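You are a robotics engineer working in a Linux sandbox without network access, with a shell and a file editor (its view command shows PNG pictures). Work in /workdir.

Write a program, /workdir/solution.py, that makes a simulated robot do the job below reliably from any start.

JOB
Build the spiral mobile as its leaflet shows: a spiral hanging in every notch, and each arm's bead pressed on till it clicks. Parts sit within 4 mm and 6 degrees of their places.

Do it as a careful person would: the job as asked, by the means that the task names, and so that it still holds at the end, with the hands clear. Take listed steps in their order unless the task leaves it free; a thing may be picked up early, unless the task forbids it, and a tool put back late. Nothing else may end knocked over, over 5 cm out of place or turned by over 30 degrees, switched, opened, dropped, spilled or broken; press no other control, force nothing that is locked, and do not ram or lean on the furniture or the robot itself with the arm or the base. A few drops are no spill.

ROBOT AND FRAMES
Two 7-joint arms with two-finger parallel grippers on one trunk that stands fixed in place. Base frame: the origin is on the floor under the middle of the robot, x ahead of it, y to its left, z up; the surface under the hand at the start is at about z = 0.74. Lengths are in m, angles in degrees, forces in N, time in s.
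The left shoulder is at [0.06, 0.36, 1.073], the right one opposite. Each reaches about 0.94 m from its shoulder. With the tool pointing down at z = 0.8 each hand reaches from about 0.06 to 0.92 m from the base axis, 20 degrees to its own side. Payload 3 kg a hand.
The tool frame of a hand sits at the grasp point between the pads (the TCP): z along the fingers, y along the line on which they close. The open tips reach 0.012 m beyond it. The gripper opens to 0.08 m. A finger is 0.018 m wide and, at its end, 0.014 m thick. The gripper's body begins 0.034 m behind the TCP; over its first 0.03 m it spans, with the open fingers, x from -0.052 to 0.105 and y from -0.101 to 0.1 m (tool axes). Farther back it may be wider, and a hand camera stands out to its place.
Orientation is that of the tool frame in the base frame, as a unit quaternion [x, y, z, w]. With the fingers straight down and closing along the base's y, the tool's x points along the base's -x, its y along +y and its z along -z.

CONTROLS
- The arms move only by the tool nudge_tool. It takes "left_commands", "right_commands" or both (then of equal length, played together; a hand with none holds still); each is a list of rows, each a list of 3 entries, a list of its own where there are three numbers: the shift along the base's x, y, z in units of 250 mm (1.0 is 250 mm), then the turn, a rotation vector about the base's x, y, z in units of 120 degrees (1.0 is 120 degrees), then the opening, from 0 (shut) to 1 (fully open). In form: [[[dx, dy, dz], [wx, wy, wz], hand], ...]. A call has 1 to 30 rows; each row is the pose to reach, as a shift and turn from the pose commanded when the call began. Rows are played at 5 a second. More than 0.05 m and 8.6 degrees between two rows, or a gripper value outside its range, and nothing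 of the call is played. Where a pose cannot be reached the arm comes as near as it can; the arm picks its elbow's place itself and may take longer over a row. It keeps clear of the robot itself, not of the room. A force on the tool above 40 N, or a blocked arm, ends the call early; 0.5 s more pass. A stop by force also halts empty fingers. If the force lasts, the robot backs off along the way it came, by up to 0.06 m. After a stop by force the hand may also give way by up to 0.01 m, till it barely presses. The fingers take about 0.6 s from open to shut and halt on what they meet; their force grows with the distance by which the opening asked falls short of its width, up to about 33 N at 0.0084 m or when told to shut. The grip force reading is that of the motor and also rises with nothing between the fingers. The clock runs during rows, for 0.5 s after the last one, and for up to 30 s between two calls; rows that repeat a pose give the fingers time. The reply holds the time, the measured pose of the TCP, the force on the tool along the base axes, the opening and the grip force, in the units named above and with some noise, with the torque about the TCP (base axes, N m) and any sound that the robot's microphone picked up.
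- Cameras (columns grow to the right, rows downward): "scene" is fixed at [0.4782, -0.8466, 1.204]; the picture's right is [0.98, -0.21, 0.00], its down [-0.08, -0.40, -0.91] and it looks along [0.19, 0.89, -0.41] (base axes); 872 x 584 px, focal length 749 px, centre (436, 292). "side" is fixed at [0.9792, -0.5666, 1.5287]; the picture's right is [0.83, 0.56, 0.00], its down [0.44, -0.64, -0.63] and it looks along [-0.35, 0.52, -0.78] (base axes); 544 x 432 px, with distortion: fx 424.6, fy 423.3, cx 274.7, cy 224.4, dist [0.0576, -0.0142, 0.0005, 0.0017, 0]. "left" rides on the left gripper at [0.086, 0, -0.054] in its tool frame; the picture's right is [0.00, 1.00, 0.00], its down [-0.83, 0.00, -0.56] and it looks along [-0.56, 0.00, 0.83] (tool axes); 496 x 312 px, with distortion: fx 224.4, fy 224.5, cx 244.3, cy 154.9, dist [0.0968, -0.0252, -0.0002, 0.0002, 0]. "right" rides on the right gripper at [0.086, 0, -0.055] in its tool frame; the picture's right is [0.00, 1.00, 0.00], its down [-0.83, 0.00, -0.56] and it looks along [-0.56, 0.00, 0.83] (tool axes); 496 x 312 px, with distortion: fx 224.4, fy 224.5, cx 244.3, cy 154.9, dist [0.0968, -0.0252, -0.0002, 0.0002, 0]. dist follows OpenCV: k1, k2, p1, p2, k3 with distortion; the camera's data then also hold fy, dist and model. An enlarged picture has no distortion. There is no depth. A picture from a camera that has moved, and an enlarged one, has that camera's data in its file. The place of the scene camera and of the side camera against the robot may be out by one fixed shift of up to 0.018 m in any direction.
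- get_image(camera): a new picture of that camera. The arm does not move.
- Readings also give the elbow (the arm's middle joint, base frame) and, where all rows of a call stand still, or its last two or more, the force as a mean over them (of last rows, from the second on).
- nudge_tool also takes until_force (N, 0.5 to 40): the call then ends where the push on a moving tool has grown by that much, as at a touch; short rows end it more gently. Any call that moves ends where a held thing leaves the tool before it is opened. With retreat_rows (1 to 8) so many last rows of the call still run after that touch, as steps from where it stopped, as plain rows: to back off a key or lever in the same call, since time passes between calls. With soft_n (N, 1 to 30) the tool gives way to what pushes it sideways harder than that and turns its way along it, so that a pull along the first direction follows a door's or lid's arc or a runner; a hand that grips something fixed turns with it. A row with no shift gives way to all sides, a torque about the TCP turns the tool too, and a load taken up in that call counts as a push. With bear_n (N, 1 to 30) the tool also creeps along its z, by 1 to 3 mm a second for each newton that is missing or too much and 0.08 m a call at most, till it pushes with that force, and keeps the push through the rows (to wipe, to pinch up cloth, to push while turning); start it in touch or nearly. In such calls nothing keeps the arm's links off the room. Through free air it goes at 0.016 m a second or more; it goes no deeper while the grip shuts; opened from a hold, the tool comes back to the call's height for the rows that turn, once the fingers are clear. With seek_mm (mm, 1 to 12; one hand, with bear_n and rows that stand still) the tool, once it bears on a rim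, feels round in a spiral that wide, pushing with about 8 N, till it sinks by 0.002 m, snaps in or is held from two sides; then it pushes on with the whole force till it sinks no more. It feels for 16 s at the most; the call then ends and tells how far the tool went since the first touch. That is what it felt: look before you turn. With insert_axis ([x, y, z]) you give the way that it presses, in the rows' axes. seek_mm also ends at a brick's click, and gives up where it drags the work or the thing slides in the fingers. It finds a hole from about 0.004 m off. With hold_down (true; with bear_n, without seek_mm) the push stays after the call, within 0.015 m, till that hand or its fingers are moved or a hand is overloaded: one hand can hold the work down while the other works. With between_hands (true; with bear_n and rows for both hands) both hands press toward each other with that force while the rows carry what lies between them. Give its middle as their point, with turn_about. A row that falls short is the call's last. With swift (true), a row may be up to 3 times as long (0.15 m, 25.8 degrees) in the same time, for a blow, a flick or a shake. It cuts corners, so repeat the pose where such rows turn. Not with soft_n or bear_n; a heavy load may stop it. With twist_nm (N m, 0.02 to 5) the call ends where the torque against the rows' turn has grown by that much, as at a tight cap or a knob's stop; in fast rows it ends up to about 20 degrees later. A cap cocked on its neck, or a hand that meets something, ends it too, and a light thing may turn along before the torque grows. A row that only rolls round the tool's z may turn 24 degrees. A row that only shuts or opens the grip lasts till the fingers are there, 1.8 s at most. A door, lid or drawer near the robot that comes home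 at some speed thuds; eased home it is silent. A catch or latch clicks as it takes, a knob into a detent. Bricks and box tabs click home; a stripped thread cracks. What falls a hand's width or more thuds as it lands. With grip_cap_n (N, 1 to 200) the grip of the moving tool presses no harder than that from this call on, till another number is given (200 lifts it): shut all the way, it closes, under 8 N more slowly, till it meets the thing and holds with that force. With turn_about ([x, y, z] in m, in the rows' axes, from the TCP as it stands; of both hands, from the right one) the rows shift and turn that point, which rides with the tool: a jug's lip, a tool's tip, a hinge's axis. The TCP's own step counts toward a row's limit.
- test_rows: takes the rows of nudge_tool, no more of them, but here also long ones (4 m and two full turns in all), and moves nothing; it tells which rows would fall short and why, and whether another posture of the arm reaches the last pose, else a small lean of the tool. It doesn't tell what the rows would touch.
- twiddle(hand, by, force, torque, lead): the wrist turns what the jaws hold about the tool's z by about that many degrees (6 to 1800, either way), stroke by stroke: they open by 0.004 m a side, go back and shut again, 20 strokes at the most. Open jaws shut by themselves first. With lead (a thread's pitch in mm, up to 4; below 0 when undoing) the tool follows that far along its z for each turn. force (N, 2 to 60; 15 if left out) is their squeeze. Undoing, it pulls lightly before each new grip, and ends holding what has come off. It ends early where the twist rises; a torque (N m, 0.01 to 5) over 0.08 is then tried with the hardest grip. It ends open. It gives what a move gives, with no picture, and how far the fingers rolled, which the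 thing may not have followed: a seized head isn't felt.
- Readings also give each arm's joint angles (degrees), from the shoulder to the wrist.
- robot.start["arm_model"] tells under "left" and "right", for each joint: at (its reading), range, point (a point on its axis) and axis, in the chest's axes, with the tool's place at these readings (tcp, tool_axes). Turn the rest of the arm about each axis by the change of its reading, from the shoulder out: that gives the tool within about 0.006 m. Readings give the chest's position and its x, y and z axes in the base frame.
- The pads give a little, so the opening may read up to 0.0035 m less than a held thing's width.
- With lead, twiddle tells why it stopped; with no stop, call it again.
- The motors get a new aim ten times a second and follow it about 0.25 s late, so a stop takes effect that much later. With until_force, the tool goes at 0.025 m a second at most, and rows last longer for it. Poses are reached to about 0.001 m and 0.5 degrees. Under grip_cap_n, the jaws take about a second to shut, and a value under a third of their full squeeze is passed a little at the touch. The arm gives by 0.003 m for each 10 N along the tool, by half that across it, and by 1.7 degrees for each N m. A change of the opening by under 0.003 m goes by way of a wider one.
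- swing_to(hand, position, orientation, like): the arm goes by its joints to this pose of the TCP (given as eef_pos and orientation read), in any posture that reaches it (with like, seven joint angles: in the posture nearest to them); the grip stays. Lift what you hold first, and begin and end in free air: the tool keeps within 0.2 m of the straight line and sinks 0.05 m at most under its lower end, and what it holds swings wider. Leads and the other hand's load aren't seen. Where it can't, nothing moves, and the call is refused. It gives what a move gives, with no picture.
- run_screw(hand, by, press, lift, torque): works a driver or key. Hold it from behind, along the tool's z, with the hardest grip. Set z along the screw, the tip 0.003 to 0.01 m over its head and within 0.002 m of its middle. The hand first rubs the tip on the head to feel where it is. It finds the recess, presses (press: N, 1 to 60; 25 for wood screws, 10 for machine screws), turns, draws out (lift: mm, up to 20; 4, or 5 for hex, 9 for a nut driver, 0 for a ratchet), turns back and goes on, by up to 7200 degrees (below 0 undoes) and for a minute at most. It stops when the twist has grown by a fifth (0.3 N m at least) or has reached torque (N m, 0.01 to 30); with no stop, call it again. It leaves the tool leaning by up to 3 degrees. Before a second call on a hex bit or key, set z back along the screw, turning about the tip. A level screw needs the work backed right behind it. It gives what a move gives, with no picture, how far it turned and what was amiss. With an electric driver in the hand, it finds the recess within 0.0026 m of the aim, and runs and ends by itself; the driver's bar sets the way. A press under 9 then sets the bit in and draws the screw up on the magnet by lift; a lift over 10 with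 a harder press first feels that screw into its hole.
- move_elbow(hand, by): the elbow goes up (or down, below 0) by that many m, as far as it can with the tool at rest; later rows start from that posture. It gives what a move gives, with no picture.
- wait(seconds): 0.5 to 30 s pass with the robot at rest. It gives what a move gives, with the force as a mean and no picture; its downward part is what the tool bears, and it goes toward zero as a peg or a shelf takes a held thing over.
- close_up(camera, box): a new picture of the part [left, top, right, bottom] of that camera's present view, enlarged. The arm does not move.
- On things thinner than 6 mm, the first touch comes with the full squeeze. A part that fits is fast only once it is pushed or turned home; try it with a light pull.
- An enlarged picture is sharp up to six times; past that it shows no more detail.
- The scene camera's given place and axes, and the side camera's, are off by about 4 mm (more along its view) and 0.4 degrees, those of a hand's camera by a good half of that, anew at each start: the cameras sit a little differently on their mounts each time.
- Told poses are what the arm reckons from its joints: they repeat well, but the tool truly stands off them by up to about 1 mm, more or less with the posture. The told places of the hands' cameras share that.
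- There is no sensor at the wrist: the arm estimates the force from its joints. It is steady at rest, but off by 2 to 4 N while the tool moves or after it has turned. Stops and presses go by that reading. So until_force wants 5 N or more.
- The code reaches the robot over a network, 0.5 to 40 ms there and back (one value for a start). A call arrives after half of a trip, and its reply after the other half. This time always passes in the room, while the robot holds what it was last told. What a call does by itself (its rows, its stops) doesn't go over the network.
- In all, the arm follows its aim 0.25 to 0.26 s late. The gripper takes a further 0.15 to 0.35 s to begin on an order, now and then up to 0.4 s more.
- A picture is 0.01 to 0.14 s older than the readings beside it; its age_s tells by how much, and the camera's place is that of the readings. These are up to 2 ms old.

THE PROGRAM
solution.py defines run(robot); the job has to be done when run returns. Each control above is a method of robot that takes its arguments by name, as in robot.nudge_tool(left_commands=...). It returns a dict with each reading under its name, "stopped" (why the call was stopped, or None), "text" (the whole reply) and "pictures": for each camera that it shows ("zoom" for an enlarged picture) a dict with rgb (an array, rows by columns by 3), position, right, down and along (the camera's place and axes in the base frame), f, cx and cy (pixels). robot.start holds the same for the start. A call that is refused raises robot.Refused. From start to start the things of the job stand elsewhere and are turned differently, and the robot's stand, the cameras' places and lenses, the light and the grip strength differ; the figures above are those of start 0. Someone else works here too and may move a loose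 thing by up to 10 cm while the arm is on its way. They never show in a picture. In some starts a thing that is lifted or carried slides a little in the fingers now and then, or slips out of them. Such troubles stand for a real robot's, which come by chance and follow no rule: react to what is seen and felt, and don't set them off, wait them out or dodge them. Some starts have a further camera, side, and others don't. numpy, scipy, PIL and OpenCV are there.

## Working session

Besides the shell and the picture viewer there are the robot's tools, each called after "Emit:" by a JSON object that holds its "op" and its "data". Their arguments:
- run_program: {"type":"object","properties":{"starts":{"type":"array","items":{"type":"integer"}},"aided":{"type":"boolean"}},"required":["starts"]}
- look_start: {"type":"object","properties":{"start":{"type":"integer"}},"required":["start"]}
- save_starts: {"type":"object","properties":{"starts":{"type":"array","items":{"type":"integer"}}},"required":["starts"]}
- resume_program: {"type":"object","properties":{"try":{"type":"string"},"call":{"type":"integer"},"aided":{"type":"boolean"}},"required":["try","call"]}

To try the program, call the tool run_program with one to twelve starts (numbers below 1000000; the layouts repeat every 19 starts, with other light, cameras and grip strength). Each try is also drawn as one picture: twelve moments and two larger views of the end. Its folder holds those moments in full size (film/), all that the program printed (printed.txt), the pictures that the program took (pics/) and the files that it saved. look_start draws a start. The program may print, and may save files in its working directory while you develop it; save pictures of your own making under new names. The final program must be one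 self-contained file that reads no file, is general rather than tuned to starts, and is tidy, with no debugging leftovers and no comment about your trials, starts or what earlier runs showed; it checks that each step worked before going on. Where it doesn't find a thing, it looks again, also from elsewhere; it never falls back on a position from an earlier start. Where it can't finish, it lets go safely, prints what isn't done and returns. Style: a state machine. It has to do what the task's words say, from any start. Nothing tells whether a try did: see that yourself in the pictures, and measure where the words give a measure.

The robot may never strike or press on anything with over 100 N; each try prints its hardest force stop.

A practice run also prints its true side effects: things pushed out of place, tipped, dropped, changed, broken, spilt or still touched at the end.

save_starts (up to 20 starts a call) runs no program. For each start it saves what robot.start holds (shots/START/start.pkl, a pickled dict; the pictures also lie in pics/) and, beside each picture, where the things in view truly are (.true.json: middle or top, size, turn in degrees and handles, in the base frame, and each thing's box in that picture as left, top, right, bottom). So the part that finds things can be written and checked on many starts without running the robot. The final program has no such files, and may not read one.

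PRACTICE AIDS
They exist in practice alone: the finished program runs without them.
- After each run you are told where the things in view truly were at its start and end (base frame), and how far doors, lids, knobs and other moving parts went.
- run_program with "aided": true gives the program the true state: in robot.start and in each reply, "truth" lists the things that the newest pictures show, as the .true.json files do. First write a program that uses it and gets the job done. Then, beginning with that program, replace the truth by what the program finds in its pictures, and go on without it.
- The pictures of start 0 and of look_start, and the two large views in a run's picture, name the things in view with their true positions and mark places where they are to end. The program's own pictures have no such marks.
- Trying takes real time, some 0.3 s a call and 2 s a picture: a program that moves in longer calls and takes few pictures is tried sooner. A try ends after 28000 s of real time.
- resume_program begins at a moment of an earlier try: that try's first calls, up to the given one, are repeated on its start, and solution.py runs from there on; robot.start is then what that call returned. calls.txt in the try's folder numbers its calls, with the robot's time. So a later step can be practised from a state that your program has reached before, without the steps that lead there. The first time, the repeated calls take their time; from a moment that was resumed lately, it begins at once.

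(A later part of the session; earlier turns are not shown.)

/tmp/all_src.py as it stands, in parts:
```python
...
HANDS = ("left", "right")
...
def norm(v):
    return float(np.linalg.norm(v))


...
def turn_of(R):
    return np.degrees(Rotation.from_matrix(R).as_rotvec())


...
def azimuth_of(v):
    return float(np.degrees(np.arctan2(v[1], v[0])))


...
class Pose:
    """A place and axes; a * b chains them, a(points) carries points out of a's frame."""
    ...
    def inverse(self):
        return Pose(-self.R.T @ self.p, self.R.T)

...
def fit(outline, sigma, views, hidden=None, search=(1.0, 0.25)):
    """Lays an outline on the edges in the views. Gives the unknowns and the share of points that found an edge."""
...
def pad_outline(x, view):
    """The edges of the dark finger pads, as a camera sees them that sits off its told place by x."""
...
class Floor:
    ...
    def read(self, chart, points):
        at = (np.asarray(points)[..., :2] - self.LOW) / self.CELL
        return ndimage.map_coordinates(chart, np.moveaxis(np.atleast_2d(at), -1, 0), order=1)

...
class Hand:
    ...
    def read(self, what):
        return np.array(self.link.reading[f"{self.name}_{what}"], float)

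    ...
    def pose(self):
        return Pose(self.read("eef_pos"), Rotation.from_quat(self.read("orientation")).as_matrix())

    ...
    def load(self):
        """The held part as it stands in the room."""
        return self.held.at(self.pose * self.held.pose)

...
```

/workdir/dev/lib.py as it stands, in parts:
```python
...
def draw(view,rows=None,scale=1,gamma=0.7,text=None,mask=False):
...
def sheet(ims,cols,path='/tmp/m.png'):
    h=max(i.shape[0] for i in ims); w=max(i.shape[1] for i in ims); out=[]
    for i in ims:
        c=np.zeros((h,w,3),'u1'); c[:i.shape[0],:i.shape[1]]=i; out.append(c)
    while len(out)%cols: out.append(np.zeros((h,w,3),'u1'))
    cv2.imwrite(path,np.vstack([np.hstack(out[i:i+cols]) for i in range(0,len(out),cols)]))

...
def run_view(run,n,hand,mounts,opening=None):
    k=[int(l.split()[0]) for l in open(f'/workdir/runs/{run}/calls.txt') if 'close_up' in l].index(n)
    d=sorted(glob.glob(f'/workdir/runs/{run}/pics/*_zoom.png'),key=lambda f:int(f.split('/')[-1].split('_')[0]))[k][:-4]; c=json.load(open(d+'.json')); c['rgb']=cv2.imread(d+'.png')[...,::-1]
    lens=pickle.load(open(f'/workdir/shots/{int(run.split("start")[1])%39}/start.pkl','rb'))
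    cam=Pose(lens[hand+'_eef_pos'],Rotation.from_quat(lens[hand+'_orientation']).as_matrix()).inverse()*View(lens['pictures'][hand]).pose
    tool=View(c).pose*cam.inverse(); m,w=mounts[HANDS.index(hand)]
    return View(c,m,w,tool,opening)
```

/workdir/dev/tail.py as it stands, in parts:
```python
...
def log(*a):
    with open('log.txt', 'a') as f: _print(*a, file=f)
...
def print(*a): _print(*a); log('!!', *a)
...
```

```bash
cd /workdir; awk '/== press_bead \[2\]/,/== press_bead \[1\]/' runs/027_start9/log.txt | grep -v "swing_to<\|glide" | sed 's/q=\[[^]]*\]//' | cut -c1-190 | tail -32 | head -18; for s in 3 6 9 12; do echo $s; grep "view_arm<come_to_arm<press_bead sup\|inspect<come_to_arm<press_bead\|snap\|wiggle<click" runs/027_start$s/log.txt | sed 's/q=\[[^]]*\]//; s/<come_to_arm<press_bead//; s/stopped in.*;/STOP/; s/| true spiral.*//; s/r=\[[^]]*\]//' | cut -c1-160; done
```

```text
[711] t=1053 nudge r step<go<grip_hub<press_bead p=[0.6505, -0.0679, 0.9771] F=[-0.3, -1.0, -1.9] o=0.0699   
[712] t=1055 nudge r step<go<grip_hub<press_bead p=[0.6501, -0.0677, 0.9523] F=[0.4, -0.4, 0.6] o=0.0699   
[713] t=1056 nudge r grip<grip_hub<press_bead p=[0.6501, -0.0678, 0.9524] F=[0.1, 0.0, 0.1] o=0.0554   
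[714] t=1057 nudge r step<grip_hub<press_bead p=[0.6498, -0.0686, 0.9523] F=[0.1, 0.4, 0.0] o=0.0554   
   fit 110 inspect<come_to_arm<press_bead sup=0.94 p=[ 0.4606 -0.0691  0.9183] yaw=20.9 d=[ 0.1 -0.2  0.8] r=[0. 0. 0.] | true spiral err=[-90.6  -0.2  -3.2] yaw=-89.0 tilt=1
[721] t=1072 nudge l step<go<view_arm<come_to_arm p=[0.4733, -0.0096, 0.9185] F=[-12.9, -1.4, -3.3] o=0.0181   
[723] t=1073 nudge l step<go<view_arm<come_to_arm p=[0.4735, -0.1301, 0.9181] F=[-10.3, 1.3, -2.0] o=0.0181   
   fit 111 view_arm<come_to_arm<press_bead sup=0.68 p=[ 0.5184 -0.0695  0.9293] yaw=0.1 d=[ 0.3 -0.   0.6] r=[ 0.   0.6 -0.1] | true arm err=[-0.1 -0.4 -0.7] yaw=-90.0 tilt=92
[725] t=1074 nudge l step<go<press_bead p=[0.4831, -0.0697, 0.9289] F=[-13.2, -1.3, -1.8] o=0.0181   
[726] t=1075 nudge l step<go<press_bead p=[0.5002, -0.0695, 0.9305] F=[-13.2, -0.4, -1.3] o=0.0181   
[727] t=1079 nudge l step<go<press<click_on p=[0.5089, -0.0702, 0.93] F=[-0.5, -1.7, -0.8] o=0.0181  stopped in row 16 (left hand): the force on the tool changed by as much as was asked; the
[728] t=1085 nudge l wiggle<click_on<press_bead p=[0.509, -0.0699, 0.9303] F=[0.5, 0.8, -0.6] o=0.0181   
[729] t=1089 nudge l step<go<press<click_on p=[0.5211, -0.0703, 0.9301] F=[-10.2, -2.1, 0.7] o=0.0181   
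[730] t=1090 nudge l step<go<press<click_on p=[0.522, -0.0702, 0.93] F=[-11.6, 0.9, -1.7] o=0.0181   
[731] t=1091 nudge l step<go<press<click_on p=[0.5227, -0.0703, 0.9306] F=[-17.0, -1.8, 1.3] o=0.0181   
[732] t=1096 nudge l step<go<click_on<press_bead p=[0.5101, -0.0682, 0.9309] F=[1.7, 0.5, 1.0] o=0.0181   
[733] t=1098 nudge l step<go<click_on<press_bead p=[0.502, -0.0697, 0.9302] F=[0.0, 0.5, 0.7] o=0.0181   
   fit 112 view_arm<click_on<press_bead sup=0.54 p=[ 0.5116 -0.0692  0.9275] yaw=-0.7 d=[-6.5  0.2 -0.9] r=[-0.  -0.  -0.9] | true arm err=[ 3.1 -1.  -2.8] yaw=-90.0 tilt=91
3
   fit 117 inspect sup=0.88 p=[ 0.4776 -0.048   0.9194] yaw=-161.5 d=[-0.1  0.8 -1.9]  
   fit 118 view_arm sup=0.67 p=[ 0.5408 -0.0499  0.9296] yaw=1.6 d=[ 2.7 -3.4  0.8]  | true arm err=[ 0.2 -1.1  0.1] yaw=-89.0 tilt=92
[769] t=1129 nudge l step<go<press<click_on p=[0.5399, -0.0495, 0.9289] F=[-3.7, -0.2, 0.1] o=0.018  STOP the  ['heard: snap']
   fit 123 inspect sup=0.97 p=[ 0.4789 -0.0479  0.9186] yaw=120.4 d=[-0.1  0.7 -1.2]  
   fit 124 view_arm sup=0.85 p=[ 0.5361 -0.0483  0.9286] yaw=0.8 d=[-1.9 -1.7 -0. ]  | true arm err=[-0.4 -0.5  0.7] yaw=-90.0 tilt=93
[831] t=1234 nudge l step<go<press<click_on p=[0.5392, -0.0496, 0.9288] F=[-12.0, -1.2, -1.7] o=0.0189   ['heard: snap']
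   fit 129 inspect sup=0.94 p=[ 0.4795 -0.0488  0.9189] yaw=179.6 d=[-0.1  1.  -1.4]  | true bead err=[ 0.5 -1.8 -0.1] yaw=91.0 tilt=98
   fit 130 view_arm sup=0.79 p=[ 0.5393 -0.0467  0.9297] yaw=0.5 d=[1.3 0.  0.9]  | true arm err=[-0.2 -1.2  0.3] yaw=-90.0 tilt=92
[899] t=1348 nudge l step<go<press<click_on p=[0.5398, -0.0473, 0.9296] F=[-13.7, -0.2, 0.4] o=0.0189   ['heard: snap']
   fit 138 inspect sup=0.91 p=[ 0.4782 -0.0461  0.9197] yaw=-177.3 d=[-0.1  0.8 -1. ]  
   fit 139 view_arm sup=0.77 p=[ 0.5353 -0.0492  0.9283] yaw=1.5 d=[-2.8 -3.8 -0.3]  | true arm err=[-0.3 -0.6  0.4] yaw=-89.0 tilt=93
[1001] t=1522 nudge l step<go<press<click_on p=[0.5386, -0.0497, 0.9282] F=[-12.2, -1.1, 0.0] o=0.0189   ['heard: snap']
6
   fit 113 inspect sup=0.84 p=[0.4496 0.0704 0.9184] yaw=-25.4 d=[-0.1  1.5 -0.1]  
   fit 114 view_arm sup=0.76 p=[0.5082 0.0712 0.9293] yaw=0.6 d=[ 0.2 -1.4  0.5]  | true arm err=[ 1.6 -1.1  0.8] yaw=-90.0 tilt=92
[740] t=1119 nudge l step<go<press<click_on p=[0.5096, 0.0715, 0.9286] F=[-13.2, 1.2, -1.4] o=0.0181   ['heard: snap']
   fit 121 inspect sup=0.08 p=[0.449  0.0709 0.9181] yaw=0.4 d=[-0.1  0.5  0. ]  
   fit 122 inspect sup=0.89 p=[0.449  0.0696 0.9181] yaw=0.4 d=[-0.1  1.8 -0. ]  
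   fit 123 view_arm sup=0.72 p=[0.5058 0.0661 0.928 ] yaw=2.9 d=[-2.2 -5.5 -0.6]  | true arm err=[ 1.2 -0.8  0.2] yaw=-88.0 tilt=93
[818] t=1242 nudge l step<go<press<click_on p=[0.5091, 0.067, 0.9284] F=[-9.5, -1.0, 0.4] o=0.0181   ['heard: snap']
9
   fit 110 inspect sup=0.94 p=[ 0.4606 -0.0691  0.9183] yaw=20.9 d=[ 0.1 -0.2  0.8]  
   fit 111 view_arm sup=0.68 p=[ 0.5184 -0.0695  0.9293] yaw=0.1 d=[ 0.3 -0.   0.6]  | true arm err=[-0.1 -0.4 -0.7] yaw=-90.0 tilt=92
[728] t=1085 nudge l wiggle<click_on<press_bead p=[0.509, -0.0699, 0.9303] F=[0.5, 0.8, -0.6] o=0.0181   
[739] t=1109 nudge l grip<click_on<press_bead p=[0.5298, -0.0682, 0.932] F=[3.1, -3.9, -0.9] o=0.0178   ['heard: snap']
   fit 117 inspect sup=0.93 p=[ 0.4584 -0.071   0.9182] yaw=-179.2 d=[-0.1  0.2 -1.2]  
   fit 118 view_arm sup=0.73 p=[ 0.5169 -0.0725  0.9291] yaw=1.2 d=[-1.3 -2.3  0.4]  | true arm err=[ 0.3 -0.3  0.4] yaw=-89.0 tilt=92
[806] t=1234 nudge l step<go<press<click_on p=[0.5171, -0.0734, 0.9303] F=[0.3, 2.9, -1.4] o=0.0178  STOP the  ['heard: snap']
   fit 124 inspect sup=0.97 p=[ 0.4617 -0.0697  0.9219] yaw=179.7 d=[-0.  -0.  -0.7]  | true bead err=[ 1.7  0.3 -0.1] yaw=93.0 tilt=105
   fit 125 view_arm sup=0.69 p=[ 0.5188 -0.0696  0.9295] yaw=-0.2 d=[ 0.7 -0.1  0.8]  | true arm err=[ 0.3 -0.8 -0.5] yaw=-91.0 tilt=92
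[894] t=1383 nudge l step<go<press<click_on p=[0.5159, -0.0711, 0.9293] F=[-2.3, -0.2, -1.5] o=0.0187  STOP the  ['heard: snap']
   fit 130 inspect sup=1.00 p=[ 0.4612 -0.0708  0.9197] yaw=-178.2 d=[-0.   0.2 -0.5]  
   fit 131 view_arm sup=0.82 p=[ 0.5179 -0.0693  0.9292] yaw=-0.2 d=[-0.2  0.9  0.5]  | true arm err=[-0.6 -0.4 -0.8] yaw=-91.0 tilt=92
[959] t=1495 nudge l step<go<press<click_on p=[0.5168, -0.0711, 0.9292] F=[-12.0, 3.7, -0.3] o=0.0189   ['heard: snap']
12
   fit 111 inspect sup=0.45 p=[0.5051 0.0035 0.919 ] yaw=-41.1 d=[-0.1 -1.2 -0.2]  
   fit 112 inspect sup=0.89 p=[0.5051 0.004  0.919 ] yaw=-41.1 d=[-0.1 -1.7 -0.2]  
   fit 113 view_arm sup=0.78 p=[0.5663 0.0039 0.9286] yaw=1.1 d=[ 1.   1.1 -0.2]  | true arm err=[-0.2  2.   0.1] yaw=-90.0 tilt=92
[711] t=1055 nudge l step<go<press<click_on p=[0.5683, 0.0008, 0.9277] F=[-12.4, -0.3, -0.3] o=0.0183   ['heard: snap']
   fit 118 inspect sup=0.50 p=[0.5062 0.0047 0.919 ] yaw=-39.4 d=[-0.1 -1.1 -1. ]  
   fit 119 inspect sup=0.75 p=[0.5063 0.005  0.9189] yaw=-39.4 d=[-0.2 -1.4 -0.9]  
   fit 120 view_arm sup=0.73 p=[0.5676 0.0059 0.9291] yaw=0.1 d=[2.3 2.2 0.3]  | true arm err=[ 0.1  3.  -0.5] yaw=-91.0 tilt=92
[775] t=1166 nudge l step<go<press<click_on p=[0.5693, 0.0032, 0.9281] F=[-12.6, -0.3, 0.5] o=0.0183   ['heard: snap']
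   fit 125 inspect sup=0.81 p=[0.506  0.0058 0.9185] yaw=20.3 d=[-0.1 -1.3 -0.9]  | true bead err=[ 1.   1.8 -0.5] yaw=-90.0 tilt=90
   fit 128 inspect sup=0.60 p=[0.5062 0.005  0.9189] yaw=133.0 d=[-0.1 -1.1 -0.4]  | true bead err=[ 1.2  2.  -1.1] yaw=89.0 tilt=90
   fit 129 inspect sup=0.87 p=[0.5063 0.0053 0.9189] yaw=133.0 d=[-0.1 -1.4 -0.3]  | true bead err=[ 1.3  2.3 -1.1] yaw=89.0 tilt=90
   fit 130 view_arm sup=0.68 p=[0.564  0.0062 0.929 ] yaw=-0.4 d=[-1.4  2.4  0.3]  | true arm err=[-0.5  2.8  0.4] yaw=-91.0 tilt=92
[877] t=1344 nudge l step<go<press<click_on p=[0.5661, 0.0026, 0.928] F=[-11.2, -1.3, -0.3] o=0.0183   ['heard: snap']
   fit 136 inspect sup=0.65 p=[0.5069 0.0044 0.9181] yaw=0.3 d=[-0.1 -1.1 -0.3]  
   fit 137 inspect sup=0.89 p=[0.507  0.0048 0.9181] yaw=0.3 d=[-0.1 -1.5 -0.2]  
   fit 138 view_arm sup=0.76 p=[0.5661 0.0053 0.9294] yaw=0.2 d=[0.7 1.7 0.6]  | true arm err=[-0.5  2.4 -0.4] yaw=-91.0 tilt=92
[957] t=1481 nudge l step<go<press<click_on p=[0.5667, 0.003, 0.9305] F=[0.8, 0.6, -0.8] o=0.0183  STOP the  ['heard: snap']
```

```bash
cd /workdir; grep "mount" runs/027_start*/log.txt runs/025_start*/log.txt | cut -c1-150; sed -n '/^def pad_outline/,/^def arm_outline/p' src/c_shapes.py; cat dev/lib.py | head -70
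```

```text
runs/027_start12/log.txt:   mount [-2.5612  2.3492 -1.3006] [-0.0648  0.088   0.0885] [1.0746 1.0119 0.9739]
runs/027_start12/log.txt:   mount [ 2.4216 -1.2409  0.6172] [-0.033   0.0592  0.1105] [1.2025 1.1715 1.1168]
runs/027_start3/log.txt:   mount [ 1.2937 -1.0509 -1.8326] [-0.0481 -0.035  -0.2132] [1.224  1.1221 1.0351]
runs/027_start3/log.txt:   mount [-1.5182  0.2231  1.8073] [-0.0308 -0.1035 -0.2308] [1.0892 1.0399 0.9506]
runs/027_start6/log.txt:   mount [2.1848 0.8056 0.074 ] [0.0066 0.0721 0.0097] [0.9281 0.9542 0.946 ]
runs/027_start6/log.txt:   mount [ 2.6604 -1.1625  1.6689] [-0.0115 -0.112  -0.2749] [1.0283 0.9558 0.8849]
runs/027_start9/log.txt:   mount [-0.092  -1.8862  0.9557] [0.0276 0.0323 0.0476] [1.3411 1.2564 1.1401]
runs/027_start9/log.txt:   mount [ 0.1766  0.104  -3.1032] [-0.0136 -0.0337 -0.0549] [1.1743 1.1778 1.0875]
runs/025_start3/log.txt:   mount [ 1.6111 -1.0667 -1.8259] [-0.0425 -0.019  -0.189 ] [1.2238 1.122  1.0348]
runs/025_start3/log.txt:   mount [-1.642   0.2474  1.7498] [-0.0279 -0.0865 -0.2109] [1.0884 1.039  0.9496]
runs/025_start6/log.txt:   mount [2.1946 0.8042 0.0664] [ 0.0088  0.0287 -0.0694] [0.9302 0.9564 0.9479]
runs/025_start6/log.txt:   mount [ 2.6174 -1.4657  1.327 ] [-0.0124 -0.1041 -0.2263] [1.0343 0.9615 0.8902]
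runs/025_start7/log.txt:   mount [ 0.8989 -2.8295  1.0556] [0.0391 0.0728 0.0048] [1.301  1.2864 1.2412]
runs/025_start7/log.txt:   mount [-2.3674  0.4869  2.9017] [-0.0082 -0.0999 -0.0907] [0.9757 0.9448 0.8914]
runs/025_start9/log.txt:   mount [-0.2815 -1.5671  0.7317] [-0.     -0.023  -0.0017] [1.3434 1.2583 1.1418]
runs/025_start9/log.txt:   mount [ 0.1848  0.1889 -2.9241] [-0.0214 -0.0494 -0.0646] [1.1746 1.178  1.0877]
def pad_outline(x, view):
    """The edges of the dark finger pads, as a camera sees them that sits off its told place by x."""
    at = view.pose * Pose().stepped(x).inverse() * view.pose.inverse() * view.tool
    rows = []
    for mirror in ([1, 1, 1], [1, -1, 1]):
        for a, b, inward in PAD_LINES:
            rows.append(line_edge(at((a + Y * 0.04) * mirror), at((b + Y * 0.04) * mirror),
                                  at.R @ unit(inward * mirror), DARK, 14))
    return np.vstack(rows)


def socket_outline(eye):
    half = SOCKET / 2
    sides = [(heading(a), heading(a + 90)) for a in (0, 90, 180, 270)]
    return np.vstack([line_edge(half * (d - 0.8 * t), half * (d + 0.8 * t), -d, DARK, 12) for d, t in sides])


def post_outline(eye):
    return box_edge(POST / 2, eye, DARK_WOOD, (0.001, 0.001, 0.0005), 0.005, 0.002)


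def standing_post_outline(eye):
    rows = post_outline(eye)
    rows[rows[:, 2] < SOCKET_DEPTH + 0.002 - POST[2] / 2, 15] = False
    return rows


def hub_outline(eye, bores=range(4)):
    """The hub's silhouette and the mouths of these empty bores."""
    rows = [box_edge(HUB / 2, eye, LIGHT_WOOD, (0.001, 0.001, 0.003))]
    for face in (heading(90 * k) for k in bores):
        points, along, out = circle(face * HUB[0] / 2 + Z * BORE_UP, np.cross(Z, face), Z, BORE_R, np.arange(0, 360, 10))
        rows.append(edge(points, along, -out, DARK - 0.5 * WARM, unit(eye - face * HUB[0] / 2) @ face > 0.4))
    return np.vstack(rows)


def arm_outline(eye, upto=ARM_LEN):
import glob,pickle,sys,os,json
_src=''.join(open(f).read() for f in sorted(glob.glob('/workdir/src/*.py')))
open('/tmp/all_src.py','w').write(_src)
exec(compile(_src,'/tmp/all_src.py','exec'))
np.set_printoptions(precision=4,suppress=True,linewidth=200)
def draw(view,rows=None,scale=1,gamma=0.7,text=None,mask=False):
    im=np.clip(view.rgb/np.percentile(view.rgb,99.5),0,1)**gamma*255
    im=im.astype('u1')[...,::-1].copy()
    if mask:
        cs,_=cv2.findContours(view.finger_mask(),cv2.RETR_LIST,cv2.CHAIN_APPROX_NONE); cv2.drawContours(im,cs,-1,(255,255,0),1)
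    im=cv2.resize(im,None,fx=scale,fy=scale,interpolation=cv2.INTER_CUBIC if scale>=1 else cv2.INTER_AREA)
    if rows is not None:
        for r,col in zip(rows if isinstance(rows,list) else [rows],((0,255,0),(0,0,255),(255,0,0),(255,0,255))):
            if r.shape[1]>3: r=r[(r[:,15]>0)]
            r=r[view.shows(r[:,:3])]
            for u in view.project(r[:,:3]): cv2.circle(im,tuple(int(a) for a in ((u+0.5)*scale-0.5)*16),14,col,-1,cv2.LINE_AA,4)
    if text: cv2.putText(im,text,(3,13),0,0.45,(0,0,0),3); cv2.putText(im,text,(3,13),0,0.45,(0,255,255),1)
    return im
def sheet(ims,cols,path='/tmp/m.png'):
    h=max(i.shape[0] for i in ims); w=max(i.shape[1] for i in ims); out=[]
    for i in ims:
        c=np.zeros((h,w,3),'u1'); c[:i.shape[0],:i.shape[1]]=i; out.append(c)
    while len(out)%cols: out.append(np.zeros((h,w,3),'u1'))
    cv2.imwrite(path,np.vstack([np.hstack(out[i:i+cols]) for i in range(0,len(out),cols)]))

import re
def run_fits(run,pat):
    """(fit number, log line, View of the last picture before it, tool pose guess) from a run's log and pics"""
    d=f'/workdir/runs/{run}'; L=open(d+'/log.txt').read().split('\n'); mounts=[]; out=[]; last={}
    for i,l in enumerate(L):
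        if l.startswith('   mount'):
            a=[np.array(x.split(),float) for x in re.findall(r'\[([^\]]*)\]',l)]; mounts.append((Pose(a[0]/1000,turn(a[1])),a[2]))
        m=re.match(r'\[(\d+)\] t=\S+ \w+ (\w) .* o=(\S+) ',l)
        if m: n=int(m[1]); last[m[2]]=float(m[3])
        if l.startswith('   fit') and re.search(pat,l):
            if out and out[-1][3]==n: continue
            out.append((int(l.split()[1]),l,dict(last),n))
    return out,mounts
def run_view(run,n,hand,mounts,opening=None):
    k=[int(l.split()[0]) for l in open(f'/workdir/runs/{run}/calls.txt') if 'close_up' in l].index(n)
    d=sorted(glob.glob(f'/workdir/runs/{run}/pics/*_zoom.png'),key=lambda f:int(f.split('/')[-1].split('_')[0]))[k][:-4]; c=json.load(open(d+'.json')); c['rgb']=cv2.imread(d+'.png')[...,::-1]
    lens=pickle.load(open(f'/workdir/shots/{int(run.split("start")[1])%39}/start.pkl','rb'))
    cam=Pose(lens[hand+'_eef_pos'],Rotation.from_quat(lens[hand+'_orientation']).as_matrix()).inverse()*View(lens['pictures'][hand]).pose
    tool=View(c).pose*cam.inverse(); m,w=mounts[HANDS.index(hand)]
    return View(c,m,w,tool,opening)
```

```bash
cd /workdir; cat dev/fits.py; python3 dev/fits.py 027_start12 125 130 137 138; grep -c . runs/027_start12/calls.txt; head -12 runs/027_start12/calls.txt | cut -c1-200; ls runs/027_start12/pics | head -12
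```

```text
import sys,glob,cv2,numpy as np
run=glob.glob(f'/workdir/runs/{sys.argv[1]}*')[0]; ims=[]
for n in sys.argv[2:]:
    im=cv2.imread(f'{run}/f{int(n):03d}.jpg'); ims+=[im[:,i:i+496] for i in range(0,im.shape[1],496)]
while len(ims)%3: ims.append(ims[0]*0)
cv2.imwrite('/tmp/m.png',np.vstack([np.hstack(ims[i:i+3]) for i in range(0,len(ims),3)]))
971
1 1.2 s swing_to
2 1.2 s close_up
3 2.6 s swing_to
4 2.6 s close_up
5 3.9 s swing_to
6 3.9 s close_up
7 3.9 s close_up
8 4.1 s close_up
9 6.6 s swing_to
10 6.7 s close_up
11 9.3 s swing_to
12 9.3 s close_up
000_left.json
000_left.png
000_right.json
000_right.png
000_scene.json
000_scene.png
000_side.json
000_side.png
002_zoom.json
002_zoom.png
004_zoom.json
004_zoom.png
```

View /tmp/m.png

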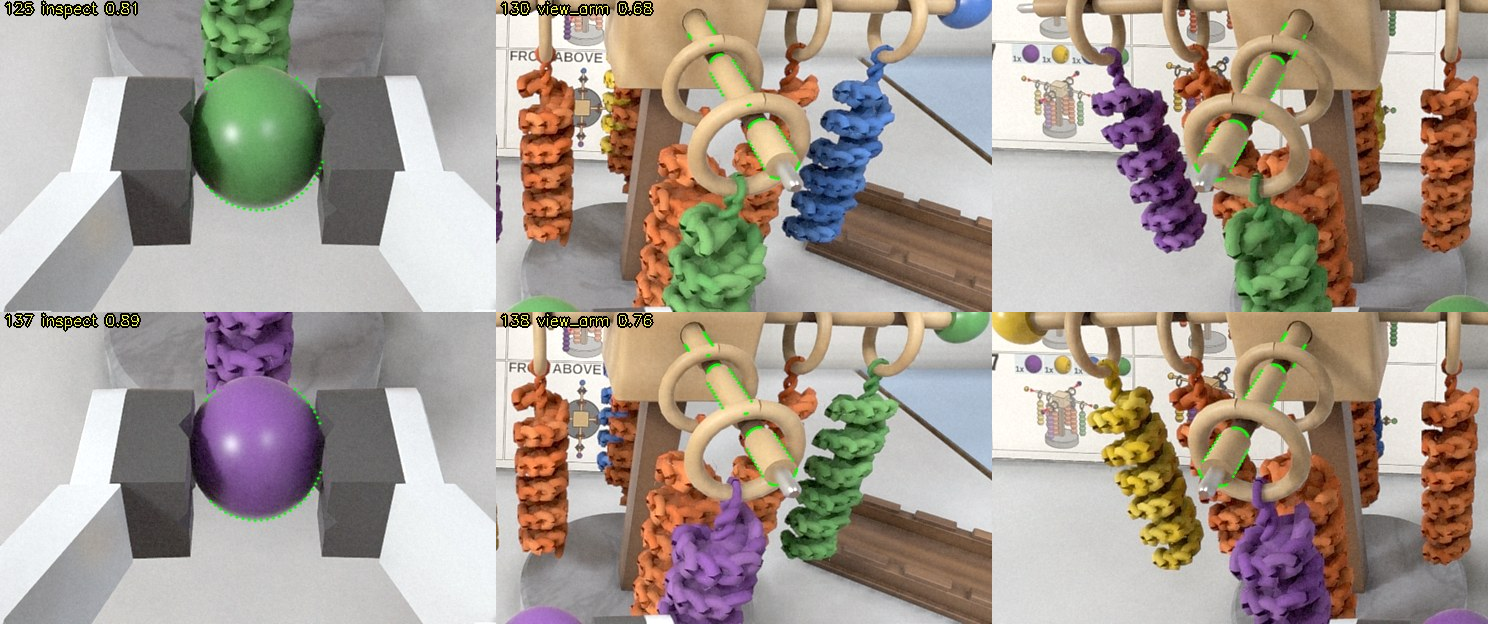

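```bash
cd /workdir; cat > /tmp/c.py <<'E'
exec(open('dev/lib.py').read())
ims=[]
for run in ('027_start12','027_start6'):
    mounts=[(Pose(),np.ones(3))]*2
    calls=[l.split() for l in open(f'runs/{run}/calls.txt')]
    n=[int(c[0]) for c in calls[:12] if c[-1]=='close_up']; print(n)
    vs=[run_view(run,k,'left',mounts) for k in n[2:4]]
    x,s=fit(pad_outline,[0.0025]*3+[0.2]*3,vs); print(x*[1000,1000,1000,1,1,1],s)
    for v in vs:
        print(v.f,v.centre,v.tool.inverse()(v.pose.p),turn_of(v.tool.R.T@v.pose.R))
        ims.append(draw(v,[pad_outline(x,v),pad_outline(x*0,v)]))
sheet(ims,2)
E
python3 /tmp/c.py
```

```text
[2, 4, 6, 7, 8, 10, 12]
[-2.2998  2.136  -1.2145 -0.0641  0.0927  0.0794] 0.9571428571428572
719.2 [-110.2 -162.4] [ 0.0859  0.0008 -0.0546] [-26.6826 -26.7692  87.0839]
720.4 [ 617.6 -162.4] [ 0.0859  0.0008 -0.0546] [-26.6826 -26.7692  87.0839]
[2, 4, 6, 7, 8, 10, 12]
[ 2.0161  0.8066  0.3341  0.0022  0.0344 -0.0448] 0.9357142857142857
719.2 [-121.1 -158.1] [ 0.0855 -0.0009 -0.0547] [-26.8839 -26.7155  87.0004]
719.2 [ 606.5 -158.1] [ 0.0855 -0.0009 -0.0547] [-26.8839 -26.7155  87.0004]
```

View /tmp/m.png

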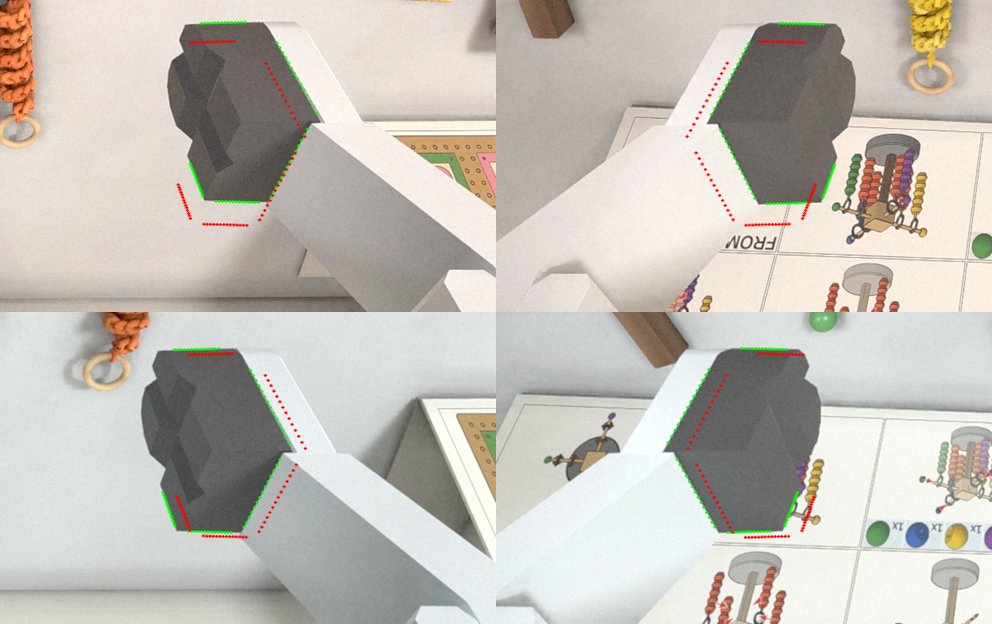

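```bash
cd /workdir; for s in 12 6; do echo $s; grep "   fit" runs/027_start$s/log.txt | grep "watch_hub<insert\|close_in\|inspect" | sed 's/sup=.* d=/d=/; s/ r=\[[^]]*\]//; s/<fetch//; s/yaw.*//' | awk 'NR<16 || NR%3==0' | cut -c1-150; done
```

```text
12
   fit 2 close_in<take<set_post d=[0.  0.2 0.2] | true post err=[ 0.8  1.3 -0. ] 
   fit 3 inspect<set_post d=[-0.9 -0.4  0.6] | true post err=[-0.1  2.   0.1] 
   fit 4 close_in<take<set_hub d=[ 0. -0.  0.] | true hub err=[-0.8  0.6  0. ] 
   fit 5 inspect<set_hub d=[-0.1  0.1  0.2] | true hub err=[-0.5  0.6 -0.6] 
   fit 9 close_in<take<fit_arm d=[0.4 0.  0. ] | true arm err=[-1.3  0.7  0. ] 
   fit 10 inspect<fit_arm d=[ 0.  -0.5 -0.4] | true arm err=[0.1 0.4 0.1] 
   fit 11 inspect<fit_arm d=[ 1.4 -0.4 -1.5] | true arm err=[ 0.  -1.1  0.6] 
   fit 13 fit_hub<watch_hub<insert_arm<fit_arm d=[-0.  -1.1 -0.1] | true hub err=[-1.1  0.2 -0.4] 
   fit 21 close_in<take<fit_arm d=[0.2 0.1 0. ] | true arm err=[-0.5  1.7  0. ] 
   fit 22 inspect<fit_arm d=[ 0.5 -0.7 -0.2] | true arm err=[ 0.3 -0.5  0.2] 
   fit 24 fit_hub<watch_hub<insert_arm<fit_arm d=[-0.9 -2.1 -0.1] | true hub err=[-0.7 -1.1 -0.8] 
   fit 32 close_in<take<fit_arm d=[0.2 0.2 0. ] | true arm err=[-0.5  1.4  0. ] 
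   fit 33 inspect<fit_arm d=[ 0.2 -0.6 -0.8] | true arm err=[ 0.6 -0.1  0.1] 
   fit 34 inspect<fit_arm d=[ 0.8 -0.5 -1.3] | true arm err=[ 0.6 -0.9  0.4] 
   fit 36 fit_hub<watch_hub<insert_arm<fit_arm d=[-1.7  1.6 -0.1] | true hub err=[-1.5 -0.8 -0.8] 
   fit 51 fit_hub<watch_hub<insert_arm<fit_arm d=[ 1.5  1.4 -0.1] | true hub err=[-1.4 -0.7 -0.6] 
   fit 64 close_in<take<hang d=[ 0.1  0.1 -0.2] | true spiral err=[-0.   1.5 -1.1] 
   fit 72 inspect<come_to_arm<hang<hang_inner d=[-0.5 -2.   0.6] | true spiral err=[-0.1  0.5 -0.2] 
   fit 83 close_in<take<hang d=[-0.1 -0.  -0.2] | true spiral err=[-0.5  1.8 -0.9] 
   fit 91 inspect<come_to_arm<hang<hang_outer d=[-0.  -1.3 -0.1] | true spiral err=[-0.1 -0.2 -0. ] 
   fit 104 close_in<take<hang d=[ 0.2 -0.2 -0.1] | true spiral err=[ 0.2  0.9 -0.6] 
   fit 111 inspect<come_to_arm<press_bead d=[-0.1 -1.2 -0.2] | true spiral err=[-93.2   1.8  -2.5] 
   fit 118 inspect<come_to_arm<press_bead d=[-0.1 -1.1 -1. ] | true spiral err=[-91.9   1.7  -2.5] 
   fit 125 inspect<come_to_arm<press_bead d=[-0.1 -1.3 -0.9] | true bead err=[ 1.   1.8 -0.5] 
   fit 129 inspect<come_to_arm<press_bead d=[-0.1 -1.4 -0.3] | true bead err=[ 1.3  2.3 -1.1] 
   fit 136 inspect<come_to_arm<press_bead d=[-0.1 -1.1 -0.3] | true spiral err=[-92.3   1.4  -3.4] 
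6
   fit 1 close_in<take<relay<clear d=[-0.1 -0.2  0. ] | true bead err=[ 0.4 -1.8 -2. ] 
   fit 3 close_in<take<set_post d=[ 0.  -0.8  0.2] | true post err=[ 1.3 -1.4 -0. ] 
   fit 4 inspect<set_post d=[ 0.1  0.2 -0.3] | true post err=[-0.4 -0.4 -0.3] 
   fit 5 close_in<take<set_hub d=[0.1 0.1 0. ] | true hub err=[0.  0.5 0. ] 
   fit 6 inspect<set_hub d=[-0.7  0.2  0.4] | true hub err=[ 0.3 -0.8  0.1] 
   fit 8 close_in<take<fit_arm d=[0.3 0.3 0. ] | true arm err=[-0.7 -0.3  0. ] 
   fit 9 inspect<fit_arm d=[ 0.6  0.2 -0.1] | true arm err=[ 0.1 -1.3  0.1] 
   fit 10 inspect<fit_arm d=[ 1.6  0.3 -0.9] | true arm err=[-0.1 -2.5  0.4] 
   fit 12 fit_hub<watch_hub<insert_arm<fit_arm d=[-0.8  0.4 -0.1] | true hub err=[ 1.   0.  -0.4] 
   fit 20 close_in<take<fit_arm d=[0.2 0.  0. ] | true arm err=[ 0.  -0.2 -0. ] 
   fit 21 inspect<fit_arm d=[-0.3  0.3  0.3] | true arm err=[ 0.2 -0.6 -0.1] 
   fit 22 inspect<fit_arm d=[-0.6  0.3  0.6] | true arm err=[ 0.1 -0.3 -0.2] 
   fit 24 fit_hub<watch_hub<insert_arm<fit_arm d=[ 1.4  1.3 -0. ] | true hub err=[ 1.5  0.7 -0.6] 
   fit 32 close_in<take<fit_arm d=[0.1 0.3 0. ] | true arm err=[ 0.1 -0.   0. ] 
   fit 33 inspect<fit_arm d=[-0.4  0.3  0.5] | true arm err=[-0.2 -0.5 -0.1] 
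   fit 44 close_in<take<fit_arm d=[0.4 0.3 0. ] | true arm err=[0.1 0.1 0. ] 
   fit 59 close_in<take<hang d=[ 0.1 -0.4 -0.2] | true spiral err=[ 1.3 -1.9 -0.5] 
   fit 67 inspect<come_to_arm<hang<hang_inner d=[-0.9  2.   0.7] | true spiral err=[-0.   0.7  0.5] 
   fit 80 close_in<take<hang d=[ 0.2 -0.3 -0.2] | true spiral err=[ 1.6 -1.7 -0.8] 
   fit 86 inspect<come_to_arm<hang<hang_outer d=[0.5 2.  0.8] | true spiral err=[0.6 1.1 0.9] 
   fit 99 close_in<take<hang d=[-0.  -0.3 -0.2] | true spiral err=[ 1.3 -2.  -0.7] 
   fit 107 inspect<come_to_arm<hang<hang_outer d=[ 0.   1.9 -0.2] | true spiral err=[0.8 0.9 1. ] 
   fit 117 close_in<take<press_bead d=[0.2 0.1 0. ] | true foot err=[-163.5   19.9  -23. ] 
```

```bash
cd /workdir; cat > /tmp/c.py <<'E'
exec(open('dev/lib.py').read())
ims=[]
for run in ('027_start12','027_start6'):
    mounts=[(Pose(),np.ones(3))]*2
    calls=[l.split() for l in open(f'runs/{run}/calls.txt')]
    ns=[int(c[0]) for c in calls if c[-1]=='close_up']
    L=open(f'runs/{run}/log.txt').read().split('\n'); op={}
    for l in L:
        m=re.match(r'\[(\d+)\] t=\S+ \w+ (\w) .* p=\[(.*?)\].* o=(\S+) ',l)
        if m: op[int(m[1])]=(m[2],float(m[4]),np.array(eval(m[3])))
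    cnt=0
    for n in ns:
        k=max(j for j in op if j<n)
        if op[k][0]!='l' or op[k][1]<0.079: continue
        v=run_view(run,n,'left',mounts)
        if v.f>260 or norm(v.tool.p-op[k][2])>0.003: continue
        x,s=fit(pad_outline,[0.0025]*3+[0.2]*3,[v]); print(run,n,v.f,np.round(x*[1000,1000,1000,1,1,1],2),round(s,2), np.round((v.tool.p-op[k][2])*1000,1))
        cnt+=1
        if cnt>9: break
E
python3 /tmp/c.py
```

```text
027_start12 2 232.8 [-2.05  2.18 -1.29 -0.03  0.01  0.06] 0.99 [ 0.   0.3 -0.5]
027_start12 10 232.8 [-2.04  2.18 -1.31 -0.03  0.01  0.07] 1.0 [ 0.4  0.  -0. ]
027_start12 12 232.8 [-2.03  2.16 -1.32 -0.04  0.01  0.07] 0.99 [-0.1 -0.2 -0.3]
027_start12 14 232.8 [-2.    2.13 -1.38 -0.03 -0.    0.03] 0.89 [ 0.3  0.2 -0.2]
027_start12 294 232.8 [-1.96  2.13 -1.3  -0.03 -0.03  0.02] 0.86 [-0.3  1.3  0.1]
027_start12 345 232.8 [-2.    2.14 -1.29 -0.03  0.01  0.07] 1.0 [-0.4  1.2  0.1]
027_start12 397 232.8 [-1.96  2.2  -1.29 -0.03  0.    0.12] 0.84 [-0.6  1.4  0.3]
027_start12 449 232.8 [-2.    2.13 -1.3  -0.03  0.02  0.08] 0.94 [-0.5  1.3  0.2]
027_start12 484 232.8 [-1.94  2.09 -1.3  -0.03 -0.02  0.04] 0.77 [-0.9  1.2  0.1]
027_start12 537 232.8 [-2.05  2.16 -1.27 -0.04  0.01  0.06] 1.0 [-0.5  1.6 -0.2]
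027_start6 2 232.8 [ 2.06  0.72  0.2  -0.01  0.03 -0.01] 0.99 [-0.  -0.2 -0.1]
027_start6 10 232.8 [ 2.11  0.77  0.24 -0.01  0.03 -0.03] 0.99 [ 0.1  0.3 -0.1]
027_start6 12 232.8 [ 2.15  0.74  0.28 -0.01  0.03 -0.02] 1.0 [-0.   0.1 -0.1]
027_start6 14 232.8 [ 2.14  0.78  0.27 -0.01  0.04  0.01] 0.99 [ 0.4 -0.3 -0.3]
027_start6 29 232.8 [ 2.16  0.74  0.25 -0.01  0.03 -0.01] 0.97 [ 0.4 -1.5 -0.2]
027_start6 308 232.8 [ 2.22  0.48 -0.14 -0.    0.02 -0.02] 0.58 [ 0.5 -1.6 -0.2]
027_start6 361 232.8 [ 2.22  0.66  0.36 -0.    0.03  0.01] 0.83 [ 0.4 -1.6 -0.3]
027_start6 414 232.8 [ 2.18  0.72  0.26 -0.01  0.02 -0.03] 0.99 [ 0.6 -1.7 -0.3]
027_start6 467 232.8 [ 2.21  0.68  0.24 -0.01  0.01 -0.05] 0.88 [ 0.5 -1.7 -0. ]
027_start6 502 232.8 [ 2.21  0.6   0.24  0.    0.02 -0.  ] 0.76 [ 0.7 -1.7 -0.1]
```

```bash
cd /workdir; grep "^\[\(9\|11\|13\|28\|29[0-4]\)\]" runs/027_start6/log.txt | cut -c1-200;  grep "^\[\(30[5-9]\)\]" runs/027_start6/log.txt | cut -c1-200; for n in 010 014 029 308; do python3 -c "
import json;d=json.load(open('runs/027_start6/pics/${n}_zoom.json'));print({k:v for k,v in d.items() if k!='truth'})" | cut -c1-420; done; ls runs/027_start6/pics | sed -n 9,40p | tr '\n' ' '
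```

```text
[9] t=8 swing l swing_to<swing<cross_to<travel p=[0.68, 0.2989, 1.0593] F=[0.1, 0.5, -1.2] o=0.0799 q=[4, 16, 2, 97, 0, 71, 6]  
[11] t=10 swing l swing_to<swing<cross_to<travel p=[0.6605, 0.0409, 1.0701] F=[0.5, 0.2, -0.5] o=0.0799 q=[28, 24, 0, 86, 0, 71, 28]  
[13] t=13 swing l swing_to<swing<cross_to<travel p=[0.4998, 0.0406, 1.0903] F=[0.1, 0.3, -1.7] o=0.0799 q=[30, 3, 4, 110, 5, 75, 32]  
[28] t=37 swing l swing_to<swing<cross_to<travel p=[0.7431, 0.1329, 0.8633] F=[2.8, -1.9, -7.6] o=0.0799 q=[18, 44, 1, 84, -1, 52, -161]  
[290] t=394 nudge r step<go<seat_arm<fit_arm p=[0.6604, -0.0779, 0.9273] F=[0.4, -1.1, 0.0] o=0.0235 q=[24, 28, 0, 103, 11, 47, -75]  
[291] t=396 nudge r step<go<seat_arm<fit_arm p=[0.6592, -0.0649, 0.927] F=[0.6, -0.3, 0.3] o=0.0235 q=[24, 28, 0, 102, 11, 47, -74]  
[292] t=397 nudge r step<go<seat_arm<fit_arm p=[0.66, -0.0759, 0.9273] F=[-0.7, 1.8, -0.1] o=0.0235 q=[24, 27, 0, 103, 12, 46, -75]  
[293] t=398 nudge r step<go<leaving<seat_arm p=[0.6601, -0.078, 0.9778] F=[-0.4, 1.9, -1.5] o=0.0235 q=[24, 23, 0, 101, 10, 52, -73]  
[294] t=400 nudge r step<go<seat_arm<fit_arm p=[0.5995, -0.0065, 1.0055] F=[-0.4, 0.9, -1.1] o=0.0235 q=[29, 18, 3, 106, 9, 52, -64]  
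[305] t=412 nudge l grip<take<fetch<hang p=[0.4653, 0.1586, 1.1141] F=[-1.1, -0.3, 3.7] o=0.0797 q=[26, -28, 1, 147, 1, 41, 0]  
[306] t=415 swing l swing_to<swing<cross_to<travel p=[0.5059, 0.201, 0.992] F=[-0.8, -0.7, 0.6] o=0.0797 q=[20, -10, -1, 146, 0, 34, -83]  
[307] t=418 swing l swing_to<swing<cross_to<travel p=[0.5066, 0.258, 0.8636] F=[0.5, -0.4, -1.1] o=0.0797 q=[10, 7, 3, 146, -1, 27, -166]  
{'position': [0.5751, 0.0403, 1.1249], 'right': [0.0025, 1.0, 0.0031], 'down': [0.8285, -0.0037, 0.5601], 'along': [0.5601, 0.0012, -0.8285], 'f': 232.8, 'cx': 244.7, 'cy': 154.6, 'age_s': 0.019}
002_zoom.json 002_zoom.png 004_zoom.json 004_zoom.png 007_zoom.json 007_zoom.png 008_zoom.json 008_zoom.png 009_zoom.json 009_zoom.png 011_zoom.json 011_zoom.png 014_zoom.json 014_zoom.png 016_zoom.json 016_zoom.png 020_zoom.json 020_zoom.png 021_zoom.json 021_zoom.png 022_zoom.json 022_zoom.png 025_zoom.json 025_zoom.png 027_zoom.json 027_zoom.png 030_zoom.json 030_zoom.png 035_zoom.json 035_zoom.png 036_zoom.json 036_zoom.png Traceback (most recent call last):
  File "<string>", line 2, in <module>
    import json;d=json.load(open('runs/027_start6/pics/010_zoom.json'));print({k:v for k,v in d.items() if k!='truth'})
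                            ~~~~^^^^^^^^^^^^^^^^^^^^^^^^^^^^^^^^^^^^^^
FileNotFoundError: [Errno 2] No such file or directory: 'runs/027_start6/pics/010_zoom.json'
Traceback (most recent call last):
  File "<string>", line 2, in <module>
    import json;d=json.load(open('runs/027_start6/pics/029_zoom.json'));print({k:v for k,v in d.items() if k!='truth'})
                            ~~~~^^^^^^^^^^^^^^^^^^^^^^^^^^^^^^^^^^^^^^
FileNotFoundError: [Errno 2] No such file or directory: 'runs/027_start6/pics/029_zoom.json'
Traceback (most recent call last):
  File "<string>", line 2, in <module>
    import json;d=json.load(open('runs/027_start6/pics/308_zoom.json'));print({k:v for k,v in d.items() if k!='truth'})
                            ~~~~^^^^^^^^^^^^^^^^^^^^^^^^^^^^^^^^^^^^^^
FileNotFoundError: [Errno 2] No such file or directory: 'runs/027_start6/pics/308_zoom.json'
```

```bash
cd /workdir; cat > /tmp/c.py <<'E'
exec(open('dev/lib.py').read())
for run in ('027_start12','027_start6'):
    calls=[l.split() for l in open(f'runs/{run}/calls.txt')]
    ns=[int(c[0]) for c in calls if c[-1]=='close_up']
    files=sorted(glob.glob(f'runs/{run}/pics/*_zoom.json'),key=lambda f:int(f.split('/')[-1].split('_')[0]))
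    L=open(f'runs/{run}/log.txt').read().split('\n'); op={}
    for l in L:
        m=re.match(r'\[(\d+)\] t=\S+ (\w+) (\w) (\S+) p=\[(.*?)\].* o=(\S+) ',l)
        if m: op[int(m[1])]=(m[3],float(m[6]),np.array(eval(m[5])),m[2],m[4])
    st=pickle.load(open(f'shots/{run.split("start")[1]}/start.pkl','rb'))
    for h in HANDS: print(h,'start',Pose(st[h+'_eef_pos'],Rotation.from_quat(st[h+'_orientation']).as_matrix()).inverse()(st['pictures'][h]['position']), st[h+'_orientation'])
    B=np.array([[0,1,0],[-.829,0,-.5592],[-.5592,0,.829]]).T
    c=0
    for n,f in zip(ns,files):
        k=max(j for j in op if j<n); d=json.load(open(f)); R=np.array([d[a] for a in ('right','down','along')]).T@B.T
        loc=R.T@(np.array(d['position'])-op[k][2])
        if op[k][0]=='l' and norm(loc-[.086,0,-.054])<0.01 and (c:=c+1) and (c<8 or c%6==0): print(n,op[k][3],op[k][4][-22:],op[k][2],round(azimuth_of(R[:,1])),np.round(loc*1000,1),d['age_s'])
E
python3 /tmp/c.py
```

```text
left start [ 0.0859  0.0008 -0.0546] [-0.001, 1.0, 0.0, 0.0]
right start [ 0.0857  0.0005 -0.0548] [0.0, 1.0, 0.001, 0.0]
2 swing <swing<cross_to<travel [0.4998 0.3298 1.1003] 90 [ 85.7   1.  -54.3] 0.073
10 swing <swing<cross_to<travel [0.6799 0.3002 1.0601] 90 [ 85.4   0.7 -54.8] 0.077
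12 swing <swing<cross_to<travel [0.6605 0.0415 1.0699] 90 [ 85.9   0.5 -54.5] 0.101
14 swing <swing<cross_to<travel [0.5002 0.0397 1.0899] 90 [ 85.5   0.9 -54.6] 0.079
117 swing <swing<cross_to<travel [0.5284 0.0965 1.1144] 61 [ 85.8   0.8 -54.9] 0.097
165 swing <swing<cross_to<travel [0.5283 0.0979 1.1148] 61 [ 86.1   0.7 -54.8] 0.086
214 swing <swing<cross_to<travel [0.5284 0.0976 1.1148] 61 [ 85.7   0.5 -54.8] 0.099
308 nudge o<view_arm<come_to_arm [0.5203 0.0631 0.9182] -90 [ 85.3  -0.4 -54.9] 0.092
358 swing <glide<cross_to<travel [0.4996 0.0023 0.9188] -90 [ 85.3  -0.5 -54.7] 0.07
398 swing <swing<cross_to<travel [0.578  0.3645 0.8641] -93 [ 85.1  -0.6 -55.1] 0.079
449 swing <swing<cross_to<travel [0.8241 0.4225 0.8642] -84 [ 85.4  -0.7 -54.9] 0.082
477 nudge step<go<view_arm<hang [ 0.5194 -0.0553  0.9191] -90 [ 84.9  -0.6 -55.1] 0.099
510 nudge step<go<view_arm<hang [0.5199 0.0647 0.9184] -90 [ 85.3  -0.6 -55.3] 0.1
555 nudge o<view_arm<come_to_arm [ 0.5211 -0.0558  0.9182] -90 [ 85.4  -0.5 -55.4] 0.086
606 nudge o<view_arm<come_to_arm [0.5208 0.0629 0.9188] -90 [ 85.1  -0.8 -55.1] 0.087
658 swing <glide<cross_to<travel [0.501  0.0016 0.9182] -90 [ 85.4  -0.4 -55.3] 0.078
681 nudge step<go<travel<travel [ 0.5076 -0.0865  0.8635] -90 [ 85.3  -0.6 -55.2] 0.099
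768 nudge cross_to<travel<travel [0.5006 0.0036 0.9189] -90 [ 85.1  -0.5 -55.2] 0.094
840 swing <swing<cross_to<travel [0.4997 0.3299 1.1005] 90 [ 85.5   0.5 -54.7] 0.1
909 swing <swing<cross_to<travel [ 0.5028 -0.1717  0.8636] -90 [ 85.3  -0.6 -55.1] 0.083
952 nudge o<view_arm<come_to_arm [0.5208 0.0638 0.919 ] -90 [ 85.6  -0.6 -55. ] 0.089
left start [ 0.0855 -0.0009 -0.0547] [0.0, 1.0, -0.001, 0.0]
right start [ 0.0856 -0.0003 -0.055 ] [0.0, 1.0, 0.0, 0.0]
2 swing <swing<cross_to<travel [0.5    0.3302 1.0996] 90 [ 85.3  -0.9 -54.9] 0.045
10 swing <swing<cross_to<travel [0.68   0.2989 1.0593] 90 [ 85.1  -0.4 -55. ] 0.022
12 swing <swing<cross_to<travel [0.6605 0.0409 1.0701] 90 [ 85.3  -0.6 -54.9] 0.019
14 swing <swing<cross_to<travel [0.4998 0.0406 1.0903] 90 [ 84.9  -0.9 -54.8] 0.036
29 swing <swing<cross_to<travel [0.7431 0.1329 0.8633] -90 [ 85.7   0.8 -54.8] 0.032
30 swing <swing<cross_to<travel [0.7431 0.1329 0.8633] -90 [ 85.6   0.6 -54.9] 0.035
119 swing <swing<cross_to<travel [0.4663 0.1593 1.1135] 64 [ 85.   -0.6 -54.5] 0.03
309 swing <swing<cross_to<travel [0.5066 0.258  0.8636] -89 [ 85.6   0.9 -54.9] 0.043
361 swing <swing<cross_to<travel [0.7429 0.5081 0.8639] -99 [ 85.9   0.9 -54.7] 0.04
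390 nudge step<go<view_arm<hang [0.4634 0.0095 0.9175] -89 [ 85.3   0.5 -54.5] 0.013
441 nudge step<go<view_arm<hang [0.4615 0.1291 0.9182] -89 [ 85.5   0.7 -54.4] 0.037
485 nudge o<view_arm<come_to_arm [0.463  0.0101 0.9176] -89 [ 85.4   0.7 -54.6] 0.042
518 nudge o<view_arm<come_to_arm [0.4613 0.1304 0.9183] -89 [ 85.3   0.4 -54.9] 0.022
569 swing <glide<cross_to<travel [0.4432 0.0679 0.9178] -89 [ 85.5   0.5 -54.7] 0.021
608 swing <swing<cross_to<travel [0.5603 0.4694 0.8639] -73 [ 85.8   0.9 -54.5] 0.029
662 nudge step<go<travel<travel [0.7283 0.2804 0.8639] -88 [ 85.5   1.  -55. ] 0.039
701 nudge step<go<view_arm<hang [0.4633 0.0114 0.9181] -89 [ 85.1   0.6 -54.5] 0.014
772 nudge step<go<travel<travel [0.4743 0.0927 0.8639] 90 [ 85.3  -0.6 -54.8] 0.027
```

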